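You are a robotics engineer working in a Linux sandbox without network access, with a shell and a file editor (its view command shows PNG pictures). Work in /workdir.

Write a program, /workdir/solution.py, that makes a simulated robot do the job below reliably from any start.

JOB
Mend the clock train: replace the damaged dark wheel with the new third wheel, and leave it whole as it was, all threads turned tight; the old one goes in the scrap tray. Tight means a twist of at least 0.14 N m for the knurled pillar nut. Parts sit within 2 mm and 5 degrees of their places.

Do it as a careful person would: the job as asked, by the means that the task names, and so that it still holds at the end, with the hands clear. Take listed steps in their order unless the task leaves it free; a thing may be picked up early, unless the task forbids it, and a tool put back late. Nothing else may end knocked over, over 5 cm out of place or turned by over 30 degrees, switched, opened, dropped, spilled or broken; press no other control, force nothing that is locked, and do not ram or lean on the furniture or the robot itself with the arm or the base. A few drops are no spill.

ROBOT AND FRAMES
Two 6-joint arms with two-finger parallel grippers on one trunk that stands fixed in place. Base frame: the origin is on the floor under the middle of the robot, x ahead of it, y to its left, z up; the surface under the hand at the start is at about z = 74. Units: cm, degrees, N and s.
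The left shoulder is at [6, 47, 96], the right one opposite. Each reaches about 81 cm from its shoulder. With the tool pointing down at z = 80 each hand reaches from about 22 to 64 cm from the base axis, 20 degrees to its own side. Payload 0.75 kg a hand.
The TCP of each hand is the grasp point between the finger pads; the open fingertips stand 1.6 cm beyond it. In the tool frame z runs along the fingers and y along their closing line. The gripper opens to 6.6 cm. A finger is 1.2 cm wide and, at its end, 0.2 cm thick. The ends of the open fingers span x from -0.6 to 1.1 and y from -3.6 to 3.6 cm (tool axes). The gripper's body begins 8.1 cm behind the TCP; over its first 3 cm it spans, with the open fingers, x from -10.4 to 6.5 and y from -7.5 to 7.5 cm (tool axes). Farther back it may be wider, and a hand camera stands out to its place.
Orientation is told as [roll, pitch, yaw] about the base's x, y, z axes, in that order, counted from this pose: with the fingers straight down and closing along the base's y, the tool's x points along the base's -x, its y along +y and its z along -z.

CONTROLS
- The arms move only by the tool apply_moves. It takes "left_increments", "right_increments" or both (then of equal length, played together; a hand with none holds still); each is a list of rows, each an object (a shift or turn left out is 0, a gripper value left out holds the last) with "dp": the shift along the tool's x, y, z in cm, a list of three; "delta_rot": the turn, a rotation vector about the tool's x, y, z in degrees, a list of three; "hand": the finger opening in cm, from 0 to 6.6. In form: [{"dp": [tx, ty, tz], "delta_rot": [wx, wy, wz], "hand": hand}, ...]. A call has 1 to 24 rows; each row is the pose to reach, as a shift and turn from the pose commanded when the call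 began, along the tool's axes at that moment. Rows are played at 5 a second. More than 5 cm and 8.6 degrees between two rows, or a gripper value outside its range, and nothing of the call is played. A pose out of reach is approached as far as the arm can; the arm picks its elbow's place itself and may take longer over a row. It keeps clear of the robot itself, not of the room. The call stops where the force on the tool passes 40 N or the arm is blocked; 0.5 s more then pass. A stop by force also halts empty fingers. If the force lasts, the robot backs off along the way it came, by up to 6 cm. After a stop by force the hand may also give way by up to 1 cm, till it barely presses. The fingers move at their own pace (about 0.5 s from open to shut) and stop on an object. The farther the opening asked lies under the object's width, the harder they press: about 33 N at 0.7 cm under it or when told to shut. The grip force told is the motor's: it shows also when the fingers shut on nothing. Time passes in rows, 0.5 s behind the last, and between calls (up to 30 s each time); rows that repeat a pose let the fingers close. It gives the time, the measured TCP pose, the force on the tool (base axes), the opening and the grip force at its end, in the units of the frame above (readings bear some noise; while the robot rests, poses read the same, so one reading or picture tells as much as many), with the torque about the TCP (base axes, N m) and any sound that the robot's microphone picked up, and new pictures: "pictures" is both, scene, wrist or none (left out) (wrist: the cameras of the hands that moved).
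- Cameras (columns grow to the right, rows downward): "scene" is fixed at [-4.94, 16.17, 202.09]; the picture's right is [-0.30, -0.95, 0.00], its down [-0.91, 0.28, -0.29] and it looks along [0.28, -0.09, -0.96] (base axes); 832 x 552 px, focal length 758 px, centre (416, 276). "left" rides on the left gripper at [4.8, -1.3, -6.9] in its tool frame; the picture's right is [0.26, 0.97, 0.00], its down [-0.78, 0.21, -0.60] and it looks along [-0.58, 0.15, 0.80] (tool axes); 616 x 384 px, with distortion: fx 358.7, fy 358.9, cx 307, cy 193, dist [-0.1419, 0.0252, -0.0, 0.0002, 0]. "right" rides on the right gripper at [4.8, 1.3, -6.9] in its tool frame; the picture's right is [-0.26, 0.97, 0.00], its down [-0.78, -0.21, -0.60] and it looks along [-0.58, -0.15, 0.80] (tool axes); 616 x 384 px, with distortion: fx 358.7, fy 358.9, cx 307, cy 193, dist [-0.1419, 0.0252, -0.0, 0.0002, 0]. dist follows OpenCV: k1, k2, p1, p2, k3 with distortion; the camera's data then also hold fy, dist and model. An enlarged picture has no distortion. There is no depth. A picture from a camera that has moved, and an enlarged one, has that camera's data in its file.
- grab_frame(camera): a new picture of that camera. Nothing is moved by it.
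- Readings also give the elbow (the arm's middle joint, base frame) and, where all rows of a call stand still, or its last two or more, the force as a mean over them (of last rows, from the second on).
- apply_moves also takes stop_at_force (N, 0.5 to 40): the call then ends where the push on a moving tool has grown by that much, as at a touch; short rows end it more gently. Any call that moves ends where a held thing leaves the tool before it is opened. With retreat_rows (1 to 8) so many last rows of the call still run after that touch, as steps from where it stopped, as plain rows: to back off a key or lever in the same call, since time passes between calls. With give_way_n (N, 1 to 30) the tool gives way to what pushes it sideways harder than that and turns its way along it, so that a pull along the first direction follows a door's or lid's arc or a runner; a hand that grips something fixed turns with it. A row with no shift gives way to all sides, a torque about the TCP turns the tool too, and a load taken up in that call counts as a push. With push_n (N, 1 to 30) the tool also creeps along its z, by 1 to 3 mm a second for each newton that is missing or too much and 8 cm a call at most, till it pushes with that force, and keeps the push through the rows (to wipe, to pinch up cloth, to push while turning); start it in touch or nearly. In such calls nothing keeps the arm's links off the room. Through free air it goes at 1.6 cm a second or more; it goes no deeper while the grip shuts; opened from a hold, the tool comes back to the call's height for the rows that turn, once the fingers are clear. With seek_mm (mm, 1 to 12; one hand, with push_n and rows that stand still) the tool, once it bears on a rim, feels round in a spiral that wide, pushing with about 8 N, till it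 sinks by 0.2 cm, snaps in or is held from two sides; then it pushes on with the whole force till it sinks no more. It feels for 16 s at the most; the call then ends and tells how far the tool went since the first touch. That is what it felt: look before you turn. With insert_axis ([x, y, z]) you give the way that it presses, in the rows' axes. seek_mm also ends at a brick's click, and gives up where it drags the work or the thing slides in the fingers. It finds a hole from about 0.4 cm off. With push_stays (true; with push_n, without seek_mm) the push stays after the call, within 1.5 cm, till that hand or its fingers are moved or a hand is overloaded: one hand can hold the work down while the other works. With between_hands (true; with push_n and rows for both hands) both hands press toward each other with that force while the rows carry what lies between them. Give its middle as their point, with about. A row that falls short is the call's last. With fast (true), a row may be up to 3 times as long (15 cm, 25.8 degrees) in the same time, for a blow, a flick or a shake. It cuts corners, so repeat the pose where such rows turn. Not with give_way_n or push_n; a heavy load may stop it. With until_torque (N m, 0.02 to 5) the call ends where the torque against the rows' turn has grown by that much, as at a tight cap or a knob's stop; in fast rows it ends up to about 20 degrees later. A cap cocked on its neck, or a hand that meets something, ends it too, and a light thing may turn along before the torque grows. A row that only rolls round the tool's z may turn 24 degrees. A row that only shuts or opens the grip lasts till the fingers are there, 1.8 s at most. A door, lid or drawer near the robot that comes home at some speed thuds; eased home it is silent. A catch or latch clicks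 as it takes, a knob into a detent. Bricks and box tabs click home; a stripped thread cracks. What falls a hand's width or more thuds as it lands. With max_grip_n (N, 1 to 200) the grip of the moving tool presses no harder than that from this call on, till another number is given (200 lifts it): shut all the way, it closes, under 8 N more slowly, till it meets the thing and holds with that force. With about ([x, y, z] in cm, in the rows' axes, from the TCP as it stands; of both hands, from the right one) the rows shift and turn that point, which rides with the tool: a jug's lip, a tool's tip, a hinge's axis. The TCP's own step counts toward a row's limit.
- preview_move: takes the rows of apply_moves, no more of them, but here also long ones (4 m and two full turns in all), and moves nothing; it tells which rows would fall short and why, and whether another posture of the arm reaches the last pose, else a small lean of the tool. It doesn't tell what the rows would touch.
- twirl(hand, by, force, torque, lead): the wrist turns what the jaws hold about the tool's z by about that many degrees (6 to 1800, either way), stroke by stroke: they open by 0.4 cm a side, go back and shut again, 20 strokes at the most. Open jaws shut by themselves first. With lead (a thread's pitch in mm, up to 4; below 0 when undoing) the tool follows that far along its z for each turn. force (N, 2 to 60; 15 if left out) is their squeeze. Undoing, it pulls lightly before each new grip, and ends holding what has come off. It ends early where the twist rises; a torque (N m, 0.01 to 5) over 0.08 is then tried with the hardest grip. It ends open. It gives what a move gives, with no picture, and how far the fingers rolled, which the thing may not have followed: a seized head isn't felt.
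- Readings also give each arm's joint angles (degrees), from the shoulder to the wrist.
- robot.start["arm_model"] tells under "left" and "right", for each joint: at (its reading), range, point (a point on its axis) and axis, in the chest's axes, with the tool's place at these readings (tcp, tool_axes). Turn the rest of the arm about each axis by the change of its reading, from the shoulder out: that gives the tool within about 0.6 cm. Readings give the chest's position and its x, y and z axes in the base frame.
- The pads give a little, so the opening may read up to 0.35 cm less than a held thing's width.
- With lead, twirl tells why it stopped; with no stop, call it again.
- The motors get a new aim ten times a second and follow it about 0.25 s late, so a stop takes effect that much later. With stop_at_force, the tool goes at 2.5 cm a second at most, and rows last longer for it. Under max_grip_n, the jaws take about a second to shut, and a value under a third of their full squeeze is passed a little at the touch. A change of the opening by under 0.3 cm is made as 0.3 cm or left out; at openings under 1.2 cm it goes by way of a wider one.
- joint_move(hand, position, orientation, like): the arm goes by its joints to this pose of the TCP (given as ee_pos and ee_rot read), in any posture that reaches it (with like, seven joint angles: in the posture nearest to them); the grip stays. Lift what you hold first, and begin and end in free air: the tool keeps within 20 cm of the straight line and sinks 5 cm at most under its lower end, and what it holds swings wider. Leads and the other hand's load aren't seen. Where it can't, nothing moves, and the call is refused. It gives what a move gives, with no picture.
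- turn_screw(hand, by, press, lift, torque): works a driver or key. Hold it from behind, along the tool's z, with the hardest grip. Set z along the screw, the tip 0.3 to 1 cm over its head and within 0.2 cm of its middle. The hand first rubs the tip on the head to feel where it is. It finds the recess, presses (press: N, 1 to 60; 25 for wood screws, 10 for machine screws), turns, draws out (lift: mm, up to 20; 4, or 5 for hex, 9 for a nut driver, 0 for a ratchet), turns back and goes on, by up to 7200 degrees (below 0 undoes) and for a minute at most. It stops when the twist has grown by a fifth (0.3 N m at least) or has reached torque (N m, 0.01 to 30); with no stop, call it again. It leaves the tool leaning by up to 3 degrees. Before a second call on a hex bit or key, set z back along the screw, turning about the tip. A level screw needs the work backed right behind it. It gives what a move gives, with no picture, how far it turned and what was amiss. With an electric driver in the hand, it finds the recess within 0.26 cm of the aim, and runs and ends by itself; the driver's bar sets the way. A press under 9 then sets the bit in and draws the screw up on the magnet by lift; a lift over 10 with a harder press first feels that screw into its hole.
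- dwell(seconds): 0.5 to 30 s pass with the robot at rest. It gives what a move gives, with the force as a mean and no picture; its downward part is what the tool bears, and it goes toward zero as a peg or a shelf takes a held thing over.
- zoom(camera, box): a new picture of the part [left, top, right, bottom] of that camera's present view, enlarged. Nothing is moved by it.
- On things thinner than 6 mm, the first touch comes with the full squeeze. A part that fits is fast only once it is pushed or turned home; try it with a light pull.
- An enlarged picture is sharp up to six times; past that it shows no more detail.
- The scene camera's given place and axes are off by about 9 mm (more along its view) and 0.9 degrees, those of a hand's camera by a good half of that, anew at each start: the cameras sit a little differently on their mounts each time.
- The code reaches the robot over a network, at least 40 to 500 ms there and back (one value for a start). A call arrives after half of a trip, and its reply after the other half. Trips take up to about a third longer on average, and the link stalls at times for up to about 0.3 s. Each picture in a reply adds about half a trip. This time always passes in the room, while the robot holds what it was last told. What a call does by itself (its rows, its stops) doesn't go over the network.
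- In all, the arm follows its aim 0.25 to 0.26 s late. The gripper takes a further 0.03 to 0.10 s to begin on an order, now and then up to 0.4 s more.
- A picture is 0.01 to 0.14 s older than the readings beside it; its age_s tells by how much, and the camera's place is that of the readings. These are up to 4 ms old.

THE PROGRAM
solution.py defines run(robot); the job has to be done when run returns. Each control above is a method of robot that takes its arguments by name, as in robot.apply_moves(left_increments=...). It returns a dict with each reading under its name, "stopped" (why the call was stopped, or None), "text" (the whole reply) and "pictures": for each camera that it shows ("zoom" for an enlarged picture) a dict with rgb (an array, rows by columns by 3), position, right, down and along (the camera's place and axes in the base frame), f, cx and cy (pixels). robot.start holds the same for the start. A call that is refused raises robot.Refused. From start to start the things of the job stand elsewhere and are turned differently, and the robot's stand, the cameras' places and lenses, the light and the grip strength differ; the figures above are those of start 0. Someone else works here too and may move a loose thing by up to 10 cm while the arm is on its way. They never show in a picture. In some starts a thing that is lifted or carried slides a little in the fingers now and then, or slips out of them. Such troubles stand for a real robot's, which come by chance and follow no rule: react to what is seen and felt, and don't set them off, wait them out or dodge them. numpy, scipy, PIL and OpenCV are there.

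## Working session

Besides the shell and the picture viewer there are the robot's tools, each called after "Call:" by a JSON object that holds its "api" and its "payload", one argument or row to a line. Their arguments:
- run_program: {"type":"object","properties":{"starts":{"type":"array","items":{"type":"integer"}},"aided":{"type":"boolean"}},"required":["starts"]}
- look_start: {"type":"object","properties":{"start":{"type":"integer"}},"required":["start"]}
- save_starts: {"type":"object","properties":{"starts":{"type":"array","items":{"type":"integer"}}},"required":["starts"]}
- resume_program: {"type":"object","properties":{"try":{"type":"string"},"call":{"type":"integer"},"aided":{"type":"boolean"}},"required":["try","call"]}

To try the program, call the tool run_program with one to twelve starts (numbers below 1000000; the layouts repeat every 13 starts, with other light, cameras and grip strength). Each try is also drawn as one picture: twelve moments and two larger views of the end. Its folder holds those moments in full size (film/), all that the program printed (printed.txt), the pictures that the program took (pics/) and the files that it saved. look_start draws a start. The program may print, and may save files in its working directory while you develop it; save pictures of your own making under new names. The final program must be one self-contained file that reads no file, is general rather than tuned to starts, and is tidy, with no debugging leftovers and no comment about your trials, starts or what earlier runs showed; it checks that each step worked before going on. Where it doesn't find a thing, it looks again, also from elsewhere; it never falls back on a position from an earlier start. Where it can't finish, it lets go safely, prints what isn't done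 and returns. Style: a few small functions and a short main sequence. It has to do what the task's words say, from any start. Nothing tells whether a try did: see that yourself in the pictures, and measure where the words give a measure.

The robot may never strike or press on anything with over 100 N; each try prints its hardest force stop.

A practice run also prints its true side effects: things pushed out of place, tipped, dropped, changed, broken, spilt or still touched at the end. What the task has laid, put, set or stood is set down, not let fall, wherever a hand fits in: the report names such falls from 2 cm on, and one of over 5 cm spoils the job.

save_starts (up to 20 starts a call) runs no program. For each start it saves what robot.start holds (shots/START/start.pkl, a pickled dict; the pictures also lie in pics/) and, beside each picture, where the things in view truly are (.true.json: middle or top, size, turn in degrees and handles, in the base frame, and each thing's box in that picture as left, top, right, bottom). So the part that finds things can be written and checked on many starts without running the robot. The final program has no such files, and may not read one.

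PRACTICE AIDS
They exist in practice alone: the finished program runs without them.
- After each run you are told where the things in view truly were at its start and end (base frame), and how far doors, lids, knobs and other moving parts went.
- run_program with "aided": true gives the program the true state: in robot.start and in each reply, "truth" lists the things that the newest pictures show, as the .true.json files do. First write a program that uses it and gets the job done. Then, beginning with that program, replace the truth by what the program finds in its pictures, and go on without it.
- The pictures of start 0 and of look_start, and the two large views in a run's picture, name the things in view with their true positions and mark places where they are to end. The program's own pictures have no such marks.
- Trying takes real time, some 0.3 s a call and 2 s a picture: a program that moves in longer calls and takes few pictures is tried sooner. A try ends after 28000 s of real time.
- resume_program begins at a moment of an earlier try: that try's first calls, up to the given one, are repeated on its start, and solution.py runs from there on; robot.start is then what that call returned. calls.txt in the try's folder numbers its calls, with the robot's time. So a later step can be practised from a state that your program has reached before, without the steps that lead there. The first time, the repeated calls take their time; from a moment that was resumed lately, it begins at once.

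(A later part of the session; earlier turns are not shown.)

```bash
cd /workdir && cat src/10_geom.py src/20_vision.py src/30_shapes.py
```

```text
"""Mends the clock train: changes the damaged third wheel for the new one.

Units are cm, degrees and N. Poses are 4 x 4 matrices. The hands find their true place by fitting the
outlines of the movement, of their own fingers and of the part that they hold to their camera's picture.
"""
import contextlib
import copy
import functools

import cv2
import numpy as np
from scipy.optimize import least_squares
from scipy.spatial.transform import Rotation

UP = np.array([0., 0., 1.])
TOOL_DOWN = np.diag([-1., 1., -1.])


class Failed(Exception):
    """A step did not work."""


class Lost(Failed):
    """A part left the fingers."""


# ---------------------------------------------------------------- geometry

def frame(rotation=np.eye(3), position=(0, 0, 0)):
    pose = np.eye(4)
    pose[:3, :3], pose[:3, 3] = rotation, position
    return pose


def turn(vector):
    return Rotation.from_rotvec(vector, degrees=True).as_matrix()


def turn_of(rotation):
    return Rotation.from_matrix(rotation).as_rotvec(degrees=True)


def inverse(pose):
    return frame(pose[:3, :3].T, -pose[:3, :3].T @ pose[:3, 3])


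def carry(pose, points):
    """Where points of a frame are when it has a pose, or each of several."""
    moved = np.asarray(points, float) @ np.swapaxes(pose[..., :3, :3], -1, -2)
    return moved + (pose[:, None, :3, 3] if pose.ndim == 3 else pose[:3, 3])


def unit(vector):
    return np.asarray(vector, float) / np.linalg.norm(vector)


def heading(degrees):
    return np.array([np.cos(np.radians(degrees)), np.sin(np.radians(degrees)), 0.])


def bearing(vector):
    return np.degrees(np.arctan2(vector[1], vector[0]))


def wrap(degrees):
    return (degrees + 180) % 360 - 180


def angle(a, b):
    return np.degrees(np.arccos(np.clip(unit(a) @ unit(b), -1, 1)))


def shifted(pose, shift):
    return frame(pose[:3, :3], pose[:3, 3] + shift)


def nudged(pose, change):
    """The pose shifted by change[:3] and turned about its own origin by change[3:6]."""
    return frame(turn(change[3:6]) @ pose[:3, :3], pose[:3, 3] + change[:3])


def swung(pose, point, vector):
    """The pose turned about a point."""
    return frame(turn(vector), point - turn(vector) @ point) @ pose


def difference(goal, pose):
    """The change that nudges the pose to the goal."""
    return np.r_[goal[:3, 3] - pose[:3, 3], turn_of(goal[:3, :3] @ pose[:3, :3].T)]


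def spun(degrees, position=(0, 0, 0)):
    return frame(turn(UP * degrees), position)


def tool_pose(position, yaw, lean, point=(0, 0, 0)):
    """A point of the tool is at the position, the closing line is level, and the fingers lean toward the yaw."""
    rotation = turn(UP * yaw) @ turn([0, -lean, 0]) @ TOOL_DOWN
    return frame(rotation, position - rotation @ point)


def yaw_of(pose):
    return bearing(pose[:3, 1]) - 90


def ramp(value, low, high):
    return np.clip((value - low) / (high - low), 0, 1)


# ---------------------------------------------------------------- pictures and outline fitting

class View:
    """A picture without distortion, its camera's pose, and a mask of the pixels that count."""

    def __init__(self, picture, gains=1):
        self.rgb = (picture['rgb'] * gains).astype(np.float32)
        self.valid = np.ones(self.rgb.shape[:2], np.uint8)
        self.f = float(picture['f'])
        self.centre = np.array([picture['cx'], picture['cy']]) - .5
        axes = np.c_[picture['right'], picture['down'], picture['along']]
        self.pose = frame(Rotation.from_matrix(axes).as_matrix(), picture['position'])
        self.contrasts = {}
        if 'dist' in picture:
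            self.straighten(picture)

    def straighten(self, picture):
        lens = np.array([[self.f, 0, self.centre[0]], [0, picture['fy'], self.centre[1]], [0, 0, 1]])
        margin = np.array([40, 24])
        self.centre = self.centre + margin
        plain = np.array([[self.f, 0, self.centre[0]], [0, self.f, self.centre[1]], [0, 0, 1]])
        size = tuple(int(n) for n in self.rgb.shape[1::-1] + 2 * margin)
        maps = cv2.initUndistortRectifyMap(lens, np.array(picture['dist'], float), None, plain, size, cv2.CV_32FC1)
        self.rgb = cv2.remap(self.rgb, *maps, cv2.INTER_CUBIC, borderMode=cv2.BORDER_REPLICATE).clip(0, 255)
        self.valid = cv2.remap(self.valid, *maps, cv2.INTER_NEAREST)

    def balance(self):
        """Gives the cutting mat, the greenest thing on the table, its usual tint; tells the colour gains for that."""
        pixels = self.project(lattice((22, -30, TABLE), (62, 30, TABLE), .7))
        colours = sample(cv2.blur(self.rgb, (3, 3)), pixels)[sample(self.valid, pixels) > 0] + 1
        warmth = colours[:, 0] / colours[:, 1] + (colours[:, 1] < 35)
        mat = np.median(colours[warmth < 1.13 * np.percentile(warmth, 5)], 0)
        gains = np.clip(np.array([.79, 1, .86]) * mat[1] / mat, .75, 1.25)
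        self.rgb *= gains
        return gains

    def pixels(self, points):
        """Where points given in the camera's frame appear."""
        return points[..., :2] / np.maximum(points[..., 2:], .5) * self.f + self.centre

    def ray(self, pixel):
        return self.pose[:3, :3] @ np.r_[(np.asarray(pixel) - self.centre) / self.f, 1]

    def project(self, points):
        """Where points of the room appear."""
        return self.pixels(carry(inverse(self.pose), points))

    def without(self, *shapes):
        """The same view, less what shapes in the room cover."""
        view = copy.copy(self)
        view.valid, view.contrasts = self.valid.copy(), {}
        for _, corners in (solid for shape in shapes for solid in shape.solids):
            if carry(inverse(self.pose), corners)[:, 2].max() > 1:
                paint(view.valid, self.project(corners), 2, 0)
        return view

    def share(self, points, material):
        """How much the visible ones of some points in the room look like a material, on average."""
        pixels = self.project(points)
        seen = sample(self.valid, pixels)
        return np.sum(likeness(sample(self.rgb, pixels), material) * seen) / max(seen.sum(), 1)

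    def colour(self, points):
        """The usual colour at some points in the room."""
        return np.median(sample(self.rgb, self.project(points)), 0)

    def contrast(self, material, step):
        """For eight directions, how far the material ends at each pixel of the picture thinned by step."""
        if (material, step) not in self.contrasts:
            like = cv2.blur(likeness(self.rgb, material).astype(np.float32), (step, step))[::step, ::step]
            both = np.dstack([like, self.valid[::step, ::step]])
            sides = np.array([cv2.warpAffine(both, np.c_[np.eye(2), 1.3 * heading(45 * k)[:2]], like.shape[::-1])
                              for k in range(8)])
            inner, outer = sides, np.roll(sides, 4, 0)
            self.contrasts[material, step] = (inner[..., 0] - outer[..., 0]) * inner[..., 1] * outer[..., 1]
        return self.contrasts[material, step]


def sample(image, pixels):
    """The image's values at an array of pixel places; 0 outside it."""
    flat = pixels.reshape(-1, 2).astype(np.float32)
    grid = np.resize(flat, (len(flat) // 1000 + 1, 1000, 2))
    values = cv2.remap(image, grid, None, cv2.INTER_LINEAR)
    return values.reshape(-1, *image.shape[2:])[:len(flat)].reshape(pixels.shape[:-1] + image.shape[2:])


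def likeness(rgb, material):
    """How much each colour looks like the material, from 0 to 1. A material may also be a colour's three numbers."""
    if material.startswith('no '):
        return 1 - likeness(rgb, material[3:])
    if material[0].isdigit():
        return ramp(np.linalg.norm(np.log((rgb + 20) / (np.array(material.split(), float) + 20)), axis=-1), .5, .12)
    red, green, blue = np.moveaxis(np.log(rgb + 4), -1, 0)
    warm, yellow, light = red - green - .03, green - blue - .04, rgb.max(-1)
    tint = np.hypot(warm, yellow)
    if material == 'mat':
        return ramp(warm, -.06, -.16)
    if material == 'wood':
        return ramp(warm, -.1, .05)
    if material == 'red':
        return ramp(warm, .45, .65) * ramp(yellow, .45, .3)
    if material == 'brass':
        glare = ramp(light, 195, 225) * ramp(warm, .17, .1) * ramp(yellow, .13, .22)
        return np.maximum(ramp(yellow, .36, .55) * ramp(light, 35, 60), glare)
    if material == 'bright':
        return np.maximum(likeness(rgb, 'brass'), ramp(rgb[..., :2].min(-1), 200, 230))
    if material == 'dark':
        return ramp(warm, -.02, .08) * ramp(warm, .65, .45) * ramp(light, 150, 110)
    if material == 'paper':
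        return ramp(tint, .3, .16) * ramp(light, 120, 150)
    if material == 'steel':
        return ramp(tint, .3, .16) * ramp(warm, -.17, -.09) * ramp(light, 55, 95)
    if material == 'arbor':
        return ramp(warm, -.19, -.09) * ramp(warm, .6, .4) * ramp(yellow, .26, .14) * ramp(light, 40, 60)
    return ramp(tint, .22, .12) * ramp(light, 125, 85)


class Shape:
    """Convex solids, each a material and its corners. A solid hides those before it in the list.

    One with the material None only hides.
    """

    def __init__(self, solids):
        self.solids = solids
        self.points = np.vstack([corners for _, corners in solids])
        self.ends = np.cumsum([0] + [len(corners) for _, corners in solids])

    def __add__(self, other):
        return Shape(self.solids + other.solids)

    def moved(self, pose):
        return Shape([(material, carry(pose, corners)) for material, corners in self.solids])


def paint(mask, pixels, margin, value):
    hull = cv2.convexHull(pixels.clip(-5000, 5000).round().astype(np.int32))
    cv2.fillConvexPoly(mask, hull, value)
    if margin:
        cv2.polylines(mask, [hull], True, value, 2 * margin)


class Outline:
    """Probes along the visible outline of a shape whose corners appear at the given pixels."""

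    def __init__(self, valid, shape, pixels, spacing=4):
        free = valid.copy()
        rows, self.materials = [np.zeros((0, 4))], [material for material, _ in shape.solids]
        for index in reversed(range(len(shape.solids))):
            own = pixels[shape.ends[index]:shape.ends[index + 1]]
            if self.materials[index]:
                rows.append(self.probes(own, shape.ends[index], index, free, spacing))
            paint(free, own, int(spacing > 3) * 2, 0)
        rows = np.vstack(rows)
        self.first, self.second, self.solid = rows[:, :3].astype(int).T
        self.share = rows[:, 3:]
        along = pixels[self.second] - pixels[self.first]
        self.along = along / np.linalg.norm(along, axis=1, keepdims=True)
        self.normal = self.along[:, ::-1] * [1, -1]

    @staticmethod
    def probes(own, offset, index, free, spacing):
        first = cv2.convexHull(own.astype(np.float32), returnPoints=False)[:, 0]
        second = np.roll(first, -1)
        run = np.r_[0, np.cumsum(np.linalg.norm(own[second] - own[first], axis=1))]
        steps = np.linspace(0, run[-1], int(np.clip(run[-1] / spacing, 16, 1500)), endpoint=False)
        side = np.searchsorted(run, steps, 'right').clip(1, len(first)) - 1
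        share = (steps - run[side]) / np.maximum(np.diff(run)[side], 1e-9)
        at = own[first[side]] + share[:, None] * (own[second[side]] - own[first[side]])
        rows = np.c_[first[side] + offset, second[side] + offset, np.full(len(side), index), share]
        return rows[sample(free, at) > 0]

    def at(self, pixels):
        return pixels[self.first] * (1 - self.share) + pixels[self.second] * self.share

    def likeness(self, colours):
        """For colours in rows, one row a probe: their likeness to that probe's material."""
        result = np.zeros(colours.shape[:-1])
        for index in np.unique(self.solid):
            result[self.solid == index] = likeness(colours[self.solid == index], self.materials[index])
        return result


def find_edges(view, outline, pixels, reach):
    """For each probe, the best edge within reach along its normal, and how sure it is.

    Colours are averaged along the edge in favour of the material, so that a row of teeth reads as its tips.
    """
    at = outline.at(pixels)
    steps = np.arange(-reach - 3, reach + 4)
    line = at[:, None] + steps[:, None] * outline.normal[:, None]
    strip = sample(view.rgb, line[:, :, None] + np.arange(-4.5, 5, 1.5)[:, None] * outline.along[:, None, None])
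    weights = (outline.likeness(strip) ** 2 + .03) * [.2, .3, .6, 1, .6, .3, .2]
    colours = np.sum(strip * weights[..., None], 2) / weights.sum(2)[..., None]
    like = outline.likeness(colours)
    slope = np.linalg.norm(colours[:, 2:] - colours[:, :-2], axis=2) / (colours[:, 1:-1].max(2) + 60)
    inner, outer = np.maximum(like[:, :-6], like[:, 1:-5]), np.minimum(like[:, 6:], like[:, 5:-1])
    peak = (slope[:, 2:-2] >= slope[:, 1:-3]) & (slope[:, 2:-2] >= slope[:, 3:-1])
    score = np.minimum(slope[:, 2:-2], .4) * peak * (inner - outer).clip(0) * sample(view.valid, line[:, 6:])
    best = np.argmax(score * (1 - .5 * (steps[3:-3] / reach) ** 2), 1)
    row = np.arange(len(at))
    before, here, after = (slope[row, best + k] for k in (1, 2, 3))
    fine = ((before - after) / np.minimum(2 * (before + after - 2 * here), -1e-6)).clip(-.5, .5)
    return at + (best - reach + fine)[:, None] * outline.normal, ramp(score[row, best], .01, .08)


class Fit:
    """Fits parameters to outlines. Each term is (view, shape, its corners in the camera's frame by parameters).

    spread is how far each parameter may lie from 0. After the fit, support is the share of the outline
    that lies on edges, count their number and doubt the parameters' covariance.
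    """

    def __init__(self, terms, spread, start=None, reaches=(10, 6, 3, 3)):
        self.terms, self.spread = terms, np.asarray(spread, float)
        self.x = np.zeros(len(spread)) if start is None else np.array(start, float)
        for reach in reaches:
            self.matches = [self.match(term, reach) for term in terms]
            self.solve(max(.7, reach / 5))
        sure = np.concatenate([sure for _, _, sure in self.matches])
        self.count = float(np.sum(sure * (np.abs(self.misses(self.x)) < 1.5)))
        self.support = self.count / max(len(sure), 1)
        self.merit = self.count * self.support

    def match(self, term, reach):
        view, shape, corners = term
        pixels = view.pixels(corners(self.x))
        outline = Outline(cv2.erode(view.valid, np.ones((5, 5), np.uint8), borderValue=0), shape, pixels)
        return (outline, *find_edges(view, outline, pixels, reach))

    def misses(self, x):
        return np.concatenate([np.sum((outline.at(view.pixels(corners(x))) - edges) * outline.normal, 1)
                               for (view, _, corners), (outline, edges, _) in zip(self.terms, self.matches)])

    def solve(self, tolerance):
        sure = np.concatenate([sure for _, _, sure in self.matches])
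        prior, misses = np.diag(self.spread ** -2), self.misses(self.x)
        slopes = np.array([(self.misses(self.x + step) - misses) / 1e-4 for step in np.eye(len(self.x)) * 1e-4]).T
        for _ in range(6):
            weighted = slopes.T * (.15 * sure / (1 + (misses / tolerance) ** 2) / tolerance ** 2)
            self.doubt = np.linalg.inv(weighted @ slopes + prior)
            self.x = self.x - self.doubt @ (weighted @ misses + prior @ self.x)
            misses = self.misses(self.x)


def best_slide(view, shape, pixels, reach, step):
    """The slide across the picture that lays a shape's outline best on its materials' borders, and its score."""
    outline = Outline(np.ones_like(view.valid), shape, pixels, spacing=2 * step)
    span = int(reach / step)
    score = np.zeros((2 * span + 1, 2 * span + 1), np.float32)
    ways = np.round(bearing(outline.normal.T) / 45).astype(int) % 8
    for (x, y), way, solid in zip((outline.at(pixels) / step).round().astype(int) - span, ways, outline.solid):
        patch = view.contrast(outline.materials[solid], step)[way, max(y, 0):y + 2 * span + 1, max(x, 0):x + 2 * span + 1]
        score[max(-y, 0):, max(-x, 0):][:len(patch), :patch.shape[1]] += patch
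    score = cv2.GaussianBlur(score, (3, 3), .7) / (len(ways) + 10)
    return (np.array(np.unravel_index(score.argmax(), score.shape)[::-1]) - span) * step, score.max()


def as_seen(shape_from, pose, eye):
    """A thing's shape as it looks from a point. shape_from takes that point and the way up, in the thing's frame."""
    return shape_from(carry(inverse(pose), eye), pose[2, :3])


def slide_along_table(view, shape_from, pose, reach):
    """Slides a thing by up to reach cm to where the view shows it best: its score, and its pose there."""
    shape = as_seen(shape_from, pose, view.pose[:3, 3]).moved(pose)
    middle = shape.points.mean(0)
    scale = view.f / max(carry(inverse(view.pose), middle)[2], 5)
    slide, score = best_slide(view, shape, view.project(shape.points), reach * scale, int(.17 * scale + .5) or 1)
    ray = view.ray(view.project(middle) + slide)
    return score, shifted(pose, view.pose[:3, 3] + ray * (middle[2] - view.pose[2, 3]) / ray[2] - middle)


def refine(view, shape_from, pose, pivot, spread, reaches=(8, 5, 3, 3)):
    """Fits a thing's pose, which may change by spread along and about the axes of the pose pivot."""
    shape = as_seen(shape_from, pose, view.pose[:3, 3])
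    before, after = inverse(view.pose) @ pivot, inverse(pivot) @ pose
    points = carry(after, shape.points)
    fit = Fit([(view, shape, lambda x: carry(before @ nudged(np.eye(4), x), points))], spread, reaches=reaches)
    fit.pose = pivot @ nudged(np.eye(4), fit.x) @ after
    return fit


def between_pads(view, shape_from, pose, tool, tilts):
    """The pose of a held thing, which may have slid and tilted between the pads, or None."""
    pads = tool @ frame(position=FINGERTIP - UP * .4)
    fits = [refine(view, shape_from, swung(pose, pads[:3, 3], pads[:3, 1] * tilt), pads, [.3, .05, .3, 1.2, 8, 1.2],
                   (14, 9, 5, 3, 3)) for tilt in tilts]
    fit = max(fits, key=lambda each: each.merit)
    return fit.pose if fit.support > .4 and fit.merit > 15 else None


def candidates(view, shape_from, guesses, reach):
    """The guessed poses, each slid to its best place, the likeliest first."""
    slid = [slide_along_table(view, shape_from, pose, reach) for pose in guesses]
    return [pose for _, pose in sorted(slid, key=lambda each: -each[0])]


def locate(view, shape_from, guesses, reach, spread):
    """The best fit of a thing within reach of a guessed pose. The guesses are listed rest by rest, the usual first."""
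    middle = shape_from(UP * 50, UP).points.mean(0)
    fits = [(refine(view, shape_from, pose, frame(position=carry(pose, middle)), spread, (12, 8, 5, 3, 3)), rank)
            for rank, poses in enumerate(guesses) for pose in candidates(view, shape_from, poses, reach)[:4 if rank == 0 else 2]]
    return max(fits, key=lambda each: each[0].merit * (.75 if each[1] else 1))[0]


# ---------------------------------------------------------------- what the things look like
# The movement's frame: x along the train from the barrel to the escape wheel, z up from the table top.
# A loose part's frame has its origin in the middle of its underside (a wheel's: at its lower pivot's end).

TABLE = 74.0
PLATE_TOP, WHEEL_SEAT, BRIDGE_SEAT, NUT_SEAT, STUD_TOP = 2.2, 1.6, 7.6, 8.0, 8.95
PILLARS = (-8.7, 8.7)
ARBORS = {'barrel': -4.2, 'centre': -.476, 'third': 2.747, 'escape': 5.58}
DISCS = {'barrel': (3.1, .7, 2.5), 'centre': (2.6, 2.8, 3.05), 'third': (2.2, 3.5, 3.75), 'escape': (1.65, 4.2, 4.45)}
TEETH, OPENINGS = .24, {'third': 1.93, 'escape': 1.3}
CORNERS = [(a, b) for a in (-1, 1) for b in (-1, 1)]
FINGERTIP = np.array([.25, 0, 1.6])


def circle(radius, z, x=0., y=0., sides=24):
    around = np.linspace(0, 2 * np.pi, sides, endpoint=False)
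    return np.c_[x + radius * np.cos(around), y + radius * np.sin(around), np.full(sides, z)]


def cylinder(radius, low, high, x=0., y=0., sides=24):
    return np.vstack([circle(radius, z, x, y, sides) for z in (low, high)])


def slab(half_x, half_y, rounding, low, high):
    return np.vstack([cylinder(rounding, low, high, a * (half_x - rounding), b * (half_y - rounding))
                      for a, b in CORNERS])


def lattice(low, high, spacing=1.3):
    """Points that fill a box."""
    axes = [np.linspace(a, b, int(np.ceil((b - a) / spacing)) + 1) for a, b in zip(low, high)]
    return np.stack(np.meshgrid(*axes), -1).reshape(-1, 3)


GRIPPER_BODY = np.vstack([lattice((-3.5, -7.5, -12), (3.5, 7.5, -8), 2), lattice((-10.4, -2.6, -14), (-4, 2.6, -9.7), 2),
                          lattice((3.5, -2.8, -8.5), (6.5, 2.8, -6)), lattice((-4, -4, -24), (6, 4, -14), 4)])


@functools.cache
def finger_points(gap):
    """Points on both fingers, in the tool's frame."""
    points = []
    for z in np.r_[1.6:-2:-.4, -2:-8:-1]:
        low, high, thick = (np.interp(z, [-4.5, -1.4, 1.6], values)
                            for values in ([-2.3, -1.07, -.25], [2.2, 1.42, .75], [3, 1.33, .15]))
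        points += [(x, side * (gap / 2 + y), z) for x in np.linspace(low, high, 5)
                   for y in (0, thick / 2, thick) for side in (-1, 1)]
    return np.array(points)


def fingers_shape(gap):
    """The last 3 cm of both fingers, in the tool's frame; what lies behind only hides."""
    solids = []
    for side in (-1, 1):
        tip = [(x, y, 1.6) for x in (-.25, .75) for y in (0, .15)]
        rear = [(-1.07, .17, -1.4), (1.3, .17, -1.4), (-1.07, 1.33, -1.4), (1.42, 1.33, -1.4)]
        root = [(x, y, z) for x in (-1.3, 1.6) for y in (0, 1.7) for z in (-1.1, -2.5)]
        root += [(x, y, -4.5) for x in (-2.3, 2.2) for y in (0, 3)]
        for material, corners in (('black', tip + rear), (None, root)):
            solids.append((material, (np.array(corners) + [0, gap / 2, 0]) * [1, side, 1]))
    return Shape(solids)


def jewels_shape(*_):
    return Shape([('steel', circle(.38, .4, x)) for x in ARBORS.values()])


def bridge_shape():
    return Shape([('bright', slab(9.7, 1, .99, 0, .4))]) + jewels_shape()


def nut_shape(eye, up):
    """Only what faces up counts, since the rest mirrors the table."""
    collar, knurl = cylinder(.65, 0, .3), cylinder(1.08, .3, 1.4, sides=48)
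    if abs(up[2]) > .5:
        face, inner, hole = (1.4, 1.2, 1.4) if up[2] > 0 else (.3, .5, 0)
        top = [('steel', np.vstack([circle(1.02, face, sides=48), circle(1.05, inner, sides=48)]))]
        return Shape(([(None, collar)] + top if up[2] > 0 else top + [(None, collar)]) + [('no steel', circle(.325, hole))])
    face = circle(1.05, 1.4 if eye[2] > .85 else .3, sides=48)
    return Shape([('steel', knurl), ('no steel', face), (None, face[face[:, :2] @ eye[:2] < 0] * [1.1, 1.1, 1])])


def wheel_shape(name, material, eye):
    """A wheel as seen from a point: the nearer solids come last."""
    radius, low, high = DISCS[name]
    lower = [('arbor', cylinder(.15, 0, .6)), ('arbor', cylinder(.3, .6, low - .9)),
             ('arbor', cylinder(.47, low - .9, low - .2))]
    upper = [(None, cylinder(.5, high, high + .25)), ('arbor', cylinder(.3, high + .25, 6)),
             ('arbor', cylinder(.15, 6, 6.4))]
    disc, toward = [(material, cylinder(radius + TEETH, low, high, sides=48))], unit(eye - UP * low)
    if abs(toward[2]) > .35:
        opening = circle(OPENINGS[name], low, sides=48)
        opening[opening[:, :2] @ toward[:2] * toward[2] > 0, 2] = high
        disc.append(('no ' + material, opening))
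    return Shape(lower + disc + upper if toward[2] > 0 else upper[::-1] + disc + lower[::-1])


def movement_shape(fitted):
    """The movement with those of 'third', 'escape', 'bridge' and the nuts (named by their x) that are fitted."""
    solids = [('wood', slab(11.2, 5.48, .15, 0, 1))]
    solids += [('steel', circle(.36, 1.15, a * 10.4, b * 4.7)) for a, b in CORNERS]
    solids += [('brass', slab(10, 4.2, 1, 1.8, PLATE_TOP))]
    solids += [('steel', circle(.36, PLATE_TOP, a * 8.6, b * 3)) for a, b in CORNERS]
    wheels = [name for name in ARBORS if name in fitted | {'barrel', 'centre'}]
    solids += [('no brass', circle(.17, PLATE_TOP, ARBORS[name])) for name in ARBORS if name not in wheels]
    for name in wheels:
        radius, low, high = DISCS[name]
        solids += [(None, cylinder(radius + TEETH, WHEEL_SEAT + low, WHEEL_SEAT + high, ARBORS[name])),
                   (None, cylinder(.35, PLATE_TOP, 8.2, ARBORS[name]))]
    solids += [(None, cylinder(.7, PLATE_TOP, BRIDGE_SEAT, x)) for x in PILLARS]
    if 'bridge' in fitted:
        solids += bridge_shape().moved(frame(position=UP * BRIDGE_SEAT)).solids
    for x in PILLARS:
        stud = np.vstack([cylinder(.3, NUT_SEAT, STUD_TOP - .1, x), circle(.22, STUD_TOP, x)])
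        solids += [(None, cylinder(1.15, NUT_SEAT, 9.4, x)) if x in fitted else ('steel', stud)]
    return Shape(solids)
```

```bash
cd /workdir && cat src/40_hand.py
```

```text
# ---------------------------------------------------------------- the arms

MOVING_JOINTS = [0, 1, 3, 4, 5, 6]
TRUNK_FRONT, TRUNK_TOP = 18.8, 86.


class Chain:
    """An arm's kinematics, from the model that the robot gives."""

    def __init__(self, start, side):
        model = start['arm_model'][side]
        chest = frame(np.array(start['chest axes']).T, start['chest position'])
        self.at, self.limits = (np.array(model[key], float)[MOVING_JOINTS] for key in ('at', 'range'))
        self.points = carry(chest, model['point'])[MOVING_JOINTS]
        self.axes = np.array([unit(chest[:3, :3] @ model['axis'][j]) for j in MOVING_JOINTS])
        self.tool = chest @ frame(Rotation.from_matrix(np.array(model['tool_axes']).T).as_matrix(), model['tcp'])
        self.shoulder = self.points[1]
        self.arm_length = sum(np.linalg.norm(self.points[b] - self.points[a]) for a, b in ((1, 2), (2, 4)))
        self.hand_length = np.linalg.norm(self.tool[:3, 3] - self.points[4])

    def forward(self, joints):
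        """The tool's pose, and its change (as nudged takes it) for a degree of each joint."""
        pose, points, axes = np.eye(4), [], []
        for point, axis, rotation in zip(self.points, self.axes, turn(self.axes * (joints - self.at)[:, None])):
            points.append(carry(pose, point))
            axes.append(pose[:3, :3] @ axis)
            pose = pose @ frame(rotation, point - rotation @ point)
        pose = pose @ self.tool
        return pose, np.c_[np.radians(np.cross(axes, pose[:3, 3] - points)), axes].T

    def slack(self, pose):
        """How much farther the arm could stretch toward the wrist's place."""
        wrist = pose[..., :3, 3] - self.hand_length * pose[..., :3, 2]
        return self.arm_length - np.linalg.norm(wrist - self.shoulder, axis=-1)

    def usual_joints(self, goal):
        """A first guess of the joint angles for a pose."""
        outward = bearing(goal[:3, 3] - self.hand_length * goal[:3, 2] - self.shoulder)
        sense = np.sign(self.axes[0, 2])
        return np.array([sense * outward, 25, 60, 0, 85, wrap(sense * (outward - yaw_of(goal)))])

    def solve(self, goal, joints):
        """Joint angles near the given ones that reach the goal, or None."""
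        if self.slack(goal) < .02:
            return None
        joints = np.array(joints, float)
        for _ in range(25):
            pose, slopes = self.forward(joints)
            miss = difference(goal, pose)
            if np.abs(miss).max() < 1e-3:
                joints[5] = wrap(joints[5])
                inside = np.all((joints > self.limits[:, 0] + 3) & (joints < self.limits[:, 1] - 3))
                return joints if inside else None
            step = np.linalg.solve(slopes.T @ slopes + 1e-7 * np.eye(6), slopes.T @ miss)
            joints += step * min(1, 25 / np.abs(step).max())
            joints[2] = max(joints[2], 3)
        return None


class Hand:
    """One arm with its gripper and camera.

    The readings are off, so their error is learnt from pictures of the movement: joint offsets, a shift
    of the base, and a rest that holds only near the last picture. The joints stick, so each is aimed beyond
    its goal by the lag that it has shown in that direction.
    """
    ERROR_SPREAD = np.r_[1.5, 1.5, 1.5, 3, 3, 3, 1.8, 1.8, .5, .07, .07, .07, .25, .25, .25]

    def __init__(self, robot, side):
        self.robot, self.side = robot, side
        self.chain = Chain(robot.start, side)
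        self.error, self.error_doubt = np.zeros(15), np.diag(self.ERROR_SPREAD ** 2)
        self.lag = np.array([[-.29, -1.9, -1.05, -.1, -.08, -.25], [.29, -.45, -.12, .1, .08, .25]])
        self.take(robot.start)
        self.aim = None
        self.last_sight = self.reading
        self.mount = inverse(self.reading) @ View(robot.start['pictures'][side]).pose
        self.gains = np.ones(3)
        self.home = tool_pose(self.chain.shoulder + (38, 0, 13), 0, 0)
        self.part, self.hold = None, None

    def take(self, reply):
        value = {key[len(self.side) + 1:]: item for key, item in reply.items() if key.startswith(self.side + '_')}
        self.reply = reply
        self.reading = frame(Rotation.from_euler('xyz', value['ee_rot'], degrees=True).as_matrix() @ TOOL_DOWN,
                             value['ee_pos'])
        self.gap, self.squeeze = value['finger_gap'], value['grasp_force']
        self.force, self.torque = np.array(value['wrist_force']), np.array(value['ft_torque'])
        joints = np.array(value['joint angles'])[MOVING_JOINTS]
        finer = self.chain.solve(self.reading, joints)
        self.joints = joints if finer is None or np.abs(finer - joints).max() > 1 else finer

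    def error_map(self, joints):
        return np.c_[self.chain.forward(joints)[1], np.eye(6)[:, :3], np.eye(6)]

    @property
    def pose(self):
        """Where the tool truly is."""
        return nudged(self.reading, self.error_map(self.joints) @ self.error)

    def pose_at(self, joints):
        return nudged(self.chain.forward(joints)[0], self.error_map(joints) @ self.error)

    def clear_of_trunk(self, joints, gap):
        points = carry(self.chain.forward(joints)[0], np.vstack([finger_points(round(gap, 1)), GRIPPER_BODY]))
        return not np.any((points[:, 0] < TRUNK_FRONT) & (points[:, 2] < TRUNK_TOP))

    def lowest_points(self):
        """Points on the fingers and their load, in the tool's frame."""
        return np.vstack([finger_points(round(self.gap, 1))] + ([self.load.points] if self.part else []))

    @property
    def load(self):
        """The shape of the part that is held, in the tool's frame."""
        return self.part.shape(carry(inverse(self.hold), self.mount[:3, 3]), UP).moved(self.hold)

    def joints_for(self, goal, near=None):
        """The joint readings at which the tool is truly at the goal, or None."""
        joints = self.chain.usual_joints(goal) if near is None else near
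        for _ in range(3 if near is None else 2):
            if joints is not None:
                joints = self.chain.solve(nudged(goal, -self.error_map(joints) @ self.error), joints)
        return joints

    def doubt_here(self):
        """Lets the local part of the error fade with the way gone since the last picture."""
        gone = difference(self.reading, self.last_sight)
        keep = np.r_[np.ones(9), np.full(6, .9 * np.exp(-np.linalg.norm(gone / [8, 8, 8, 30, 30, 30])))]
        self.error = self.error * keep
        self.error_doubt = self.error_doubt * np.outer(keep, keep) + np.diag((1 - keep ** 2) * self.ERROR_SPREAD ** 2)
        self.last_sight = self.reading
        slopes = self.error_map(self.joints)
        return slopes @ self.error_doubt @ slopes.T

    def learn(self, change, doubt):
        """Takes in that the tool was seen at nudged(self.pose, change)."""
        slopes = self.error_map(self.joints)
        gain = self.error_doubt @ slopes.T @ np.linalg.inv(slopes @ self.error_doubt @ slopes.T + doubt)
        self.error = self.error + gain @ change
        self.error_doubt = self.error_doubt - gain @ slopes @ self.error_doubt

    def jump(self, pose):
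        """Goes to a pose as read, which makes the commanded pose known."""
        angles = Rotation.from_matrix(pose[:3, :3] @ TOOL_DOWN).as_euler('xyz', degrees=True)
        like = np.insert(self.joints, 2, 0).tolist()
        self.take(self.robot.joint_move(hand=self.side, position=pose[:3, 3].tolist(), orientation=angles.tolist(),
                                        like=like))
        self.aim = self.chain.solve(pose, self.joints)

    def stay(self):
        """Makes the commanded pose known again, as one that leaves the joints where they are."""
        self.jump(self.chain.forward(self.joints + self.lag.mean(0))[0])

    def play(self, aims, gap=None, fast=False, **options):
        """Commands a row for each set of joint angles, more where the step is long; tells whether all were played."""
        rows, start = [], self.aim
        for aim in aims:
            count = self.rows_between(start, aim, *((13, 25.4) if fast else (4.6, 8.2)))
            rows += list(np.linspace(start, aim, count + 1)[1:])
            start = aim
        for first in range(0, len(rows), 24):
            back = inverse(self.chain.forward(self.aim)[0])
            steps = [back @ self.chain.forward(row)[0] for row in rows[first:first + 24]]
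            increments = [{'dp': step[:3, 3].tolist(), 'delta_rot': turn_of(step[:3, :3]).tolist(),
                           **({} if gap is None else {'hand': float(gap)})} for step in steps]
            self.take(self.robot.apply_moves(**{self.side + '_increments': increments}, fast=fast, **options))
            self.aim, stopped = rows[first:first + 24][-1], self.reply['stopped']
            if stopped or 'push_n' in options:
                self.stay()
            if self.part and gap is None and self.gap < self.part.width - .4:
                part, self.part = self.part, None
                raise Lost(f'the {part.name} slipped out of the fingers')
            if stopped:
                return False
        return True

    def rows_between(self, start, end, shift, swing):
        """How many rows it takes from one set of joint angles to another, by at most so much a row."""
        poses = [self.chain.forward(q)[0] for q in np.linspace(start, end, int(np.abs(end - start).max() / 30) + 2)]
        steps = np.array([difference(b, a) for a, b in zip(poses, poses[1:])])
        size = max(np.linalg.norm(steps[:, :3], axis=1).max() / shift, np.linalg.norm(steps[:, 3:], axis=1).max() / swing)
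        return max(1, int(np.ceil(size * len(steps) * (1 if len(steps) == 1 and size <= 1 else 1.06))))

    def aim_at(self, joints, before):
        """What to command to get from one set of joint angles to another."""
        return joints + self.lag.mean(0) + np.clip((joints - before) / .03, -1, 1) * (self.lag[1] - self.lag[0]) / 2

    def note_lag(self, before, ways):
        """Learns from the joints that were to move in free air, each up (1) or down (-1)."""
        for j in np.flatnonzero(ways):
            edge = int(ways[j] > 0)
            change = self.aim[j] - self.joints[j] - self.lag[edge, j]
            if (self.joints[j] - before[j]) * ways[j] > .1 or change * ways[j] > 0 or j > 2:
                self.lag[edge, j] += .25 * np.clip(change, -.6, .6)
                self.lag[1 - edge, j] += (.25 if j > 2 else .1) * np.clip(change, -.6, .6)

    def aims_along(self, path, least=0.):
        """What to command for a path of joint angles; a joint that moves by less than least in all is left slack."""
        return [self.aim_at(b, np.where(np.ptp(path, axis=0) > least, a, b)) for a, b in zip(path, path[1:])]

    def follow(self, path, speed=4., free=True, **options):
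        """Goes through a list of joint angles, by speed cm a row."""
        rows = [self.joints]
        for joints in path:
            count = self.rows_between(rows[-1], joints, speed, min(7.5, 4 * speed))
            rows += list(np.linspace(rows[-1], joints, count + 1)[1:])
        aims = self.aims_along(rows)
        done = self.play(aims + aims[-1:], **options)
        if free and done and np.abs(self.joints - path[-1]).max() > 3.5:
            self.stay()
            done = self.play([self.aim_at(path[-1], self.joints)] * 2)
        if free and (not done or np.abs(self.joints - path[-1]).max() > 5):
            self.stay()
            raise Failed(f'the {self.side} arm was held up on its way')
        if free:
            last_leg = path[-1] - ([rows[0]] + list(path))[-2]
            self.note_lag(rows[0], np.sign(last_leg) * (np.abs(last_leg) > .3))
        return done

    def straight(self, start, goal, joints):
        """The joint angles along the straight way between two true poses, or None."""
        way, path = difference(goal, start), [joints]
        count = int(max(np.linalg.norm(way[:3]) / 3, np.linalg.norm(way[3:]) / 8)) + 1
        for share in np.arange(1, count + 1) / count:
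            path.append(self.joints_for(nudged(start, way * share), path[-1]))
            if path[-1] is None:
                return None
        return path[1:]

    def line(self, goal, **options):
        """Goes straight to a true pose."""
        path = self.straight(self.pose, goal, self.joints)
        if path is None:
            raise Failed(f'a place is out of the {self.side} arm\'s reach')
        return self.follow(path, **options)

    def slopes_at(self, point):
        """How a point of the tool shifts, and how the tool turns, for a degree of each joint."""
        pose, slopes = self.chain.forward(self.joints)
        slopes[:3] += np.radians(np.cross(slopes[3:].T, pose[:3, :3] @ point)).T
        return slopes

    def settle(self, goal, point=FINGERTIP, across=.07, height=.12, twist=1.5, tries=5):
        """Brings a point of the tool to its place in the goal pose; the wrist takes up what the arm cannot."""
        target = carry(goal, point)
        for _ in range(tries):
            pose = self.pose
            miss = np.r_[target - carry(pose, point), difference(goal, pose)[3:]]
            if np.linalg.norm(miss[:2]) < across and abs(miss[2]) < height and np.linalg.norm(miss[3:]) < twist:
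                return True
            step = self.best_step(self.slopes_at(point), miss, np.r_[across / 3, across / 3, height, [twist / 2] * 3])
            before = self.joints
            if not self.play([self.aim_at(before + step, before)]):
                return False
            self.note_lag(before, np.sign(step))
        return False

    @staticmethod
    def best_step(slopes, miss, tolerance):
        """The joint step that best cancels a miss, leaving out the joints that would have too little to do."""
        least, used = np.array([.15, .15, .25, 0, 0, .3]), np.ones(6, bool)
        while True:
            step = np.zeros(6)
            step[used] = np.linalg.lstsq(slopes[:, used] / tolerance[:, None], miss / tolerance, rcond=None)[0]
            idle = used & (np.abs(step) < least)
            if not idle.any():
                return step
            used[np.argmax(np.where(idle, 1 - np.abs(step) / (least + 1e-9), -1))] = False

    def relax(self):
        """Stops pressing on what the tool touches."""
        self.play([self.joints + self.lag.mean(0)])

    def grip(self, gap):
        self.play([self.aim] * 2, gap)

    def seize(self, part, grasp):
        """Notes that the fingers have shut on a part, which they were to take with a grasp."""
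        slide = difference(inverse(self.pose) @ part.pose, inverse(grasp)) * [1, 0, 1, 0, 1, 0]
        self.part, self.hold = part, nudged(inverse(grasp), slide)

    def picture(self):
        view = View(self.robot.grab_frame(camera=self.side)['pictures'][self.side], self.gains)
        view.pose = self.pose @ self.mount
        return view

    def unhidden(self, view):
        """A picture of this hand less what the fingers and their load hide."""
        shape = fingers_shape(self.gap) + self.load if self.part else fingers_shape(self.gap)
        return view.without(shape.moved(self.pose))

    def find_mount(self, latest):
        """Finds how the camera sits, from the open fingers in its first and its latest picture."""
        views = [View(self.robot.start['pictures'][self.side], self.gains), latest]
        shape, given = fingers_shape(self.gap), self.mount
        trials = []
        for depth in np.arange(-1.5, 1.6, .3):
            points = carry(inverse(shifted(given, given[:3, 2] * depth)), shape.points)
            for view in views:
                slide, score = best_slide(view, shape, view.pixels(points), 64, 3)
                trials.append((score, given[:3, 2] * depth - given[:3, :2] @ slide / view.f * points[0, 2]))
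        terms = [(view, shape, lambda x: carry(inverse(nudged(given, x)), shape.points)) for view in views]
        fits = [Fit(terms, [.6] * 3 + [.35] * 3, np.r_[shift, 0, 0, 0], (16, 10, 5, 3, 3))
                for _, shift in sorted(trials, key=lambda trial: -trial[0])[:4]]
        best = max(fits, key=lambda fit: fit.support)
        if best.support > .6:
            self.mount = nudged(given, best.x)
        return best.support > .6

    def sight(self, view, shape):
        """Corrects the tool's place, and the view's, from a picture of a shape that stands in the room."""
        spread = np.sqrt(np.diag(self.doubt_here())) + [.08, .08, .08, .3, .3, .3]
        pose, seen = self.pose, self.unhidden(view)
        terms = [(seen, shape, lambda x: carry(inverse(nudged(pose, x) @ self.mount), shape.points))]
        fits = [Fit(terms, spread, reaches=(8, 5, 3, 3))]
        lost = spread[3:].max() > 1.5
        if lost or fits[0].support < .5:
            for yaw in (-7, -3.5, 0, 3.5, 7) if lost else (0,):
                turned = swung(pose, shape.points.mean(0), UP * yaw)
                pixels = seen.pixels(terms[0][2](difference(turned, pose)))
                slide, _ = best_slide(seen, shape, pixels, 130 if lost else 40, 4)
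                camera = turned @ self.mount
                swing = camera[:3, :2] @ np.degrees([slide[1], -slide[0]]) / view.f
                start = difference(swung(turned, camera[:3, 3], swing), pose)
                fits.append(Fit(terms, spread + [.2, .2, .2, .7, .7, .7], start, (20, 12, 8, 5, 3, 3)))
        fit = max(fits, key=lambda each: each.merit)
        if fit.support < (.55 if lost else .4) or fit.count < (120 if lost else 20):
            return False
        self.learn(fit.x, fit.doubt + np.diag([.01, .01, .01, .03, .03, .03]) ** 2)
        view.pose = self.pose @ self.mount
        return True

    def gauge(self, view):
        """Measures how the held part sits between the pads; tells whether it was seen well enough."""
        seen = self.part.seen_in(self, view, self.pose @ self.hold)
        if seen is not None:
            self.hold = inverse(self.pose) @ seen
        return seen is not None

    def feel(self, point, place):
        """Corrects the tool's place from the fingers having shut on something fixed, midway between them."""
        self.doubt_here()
        across = np.r_[self.pose[:3, 1], 0, 0, 0]
        miss = (place - carry(self.pose, point)) @ across[:3]
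        self.learn(miss * across, 1e3 * (np.eye(6) - np.outer(across, across)) + .06 ** 2 * np.eye(6))
```

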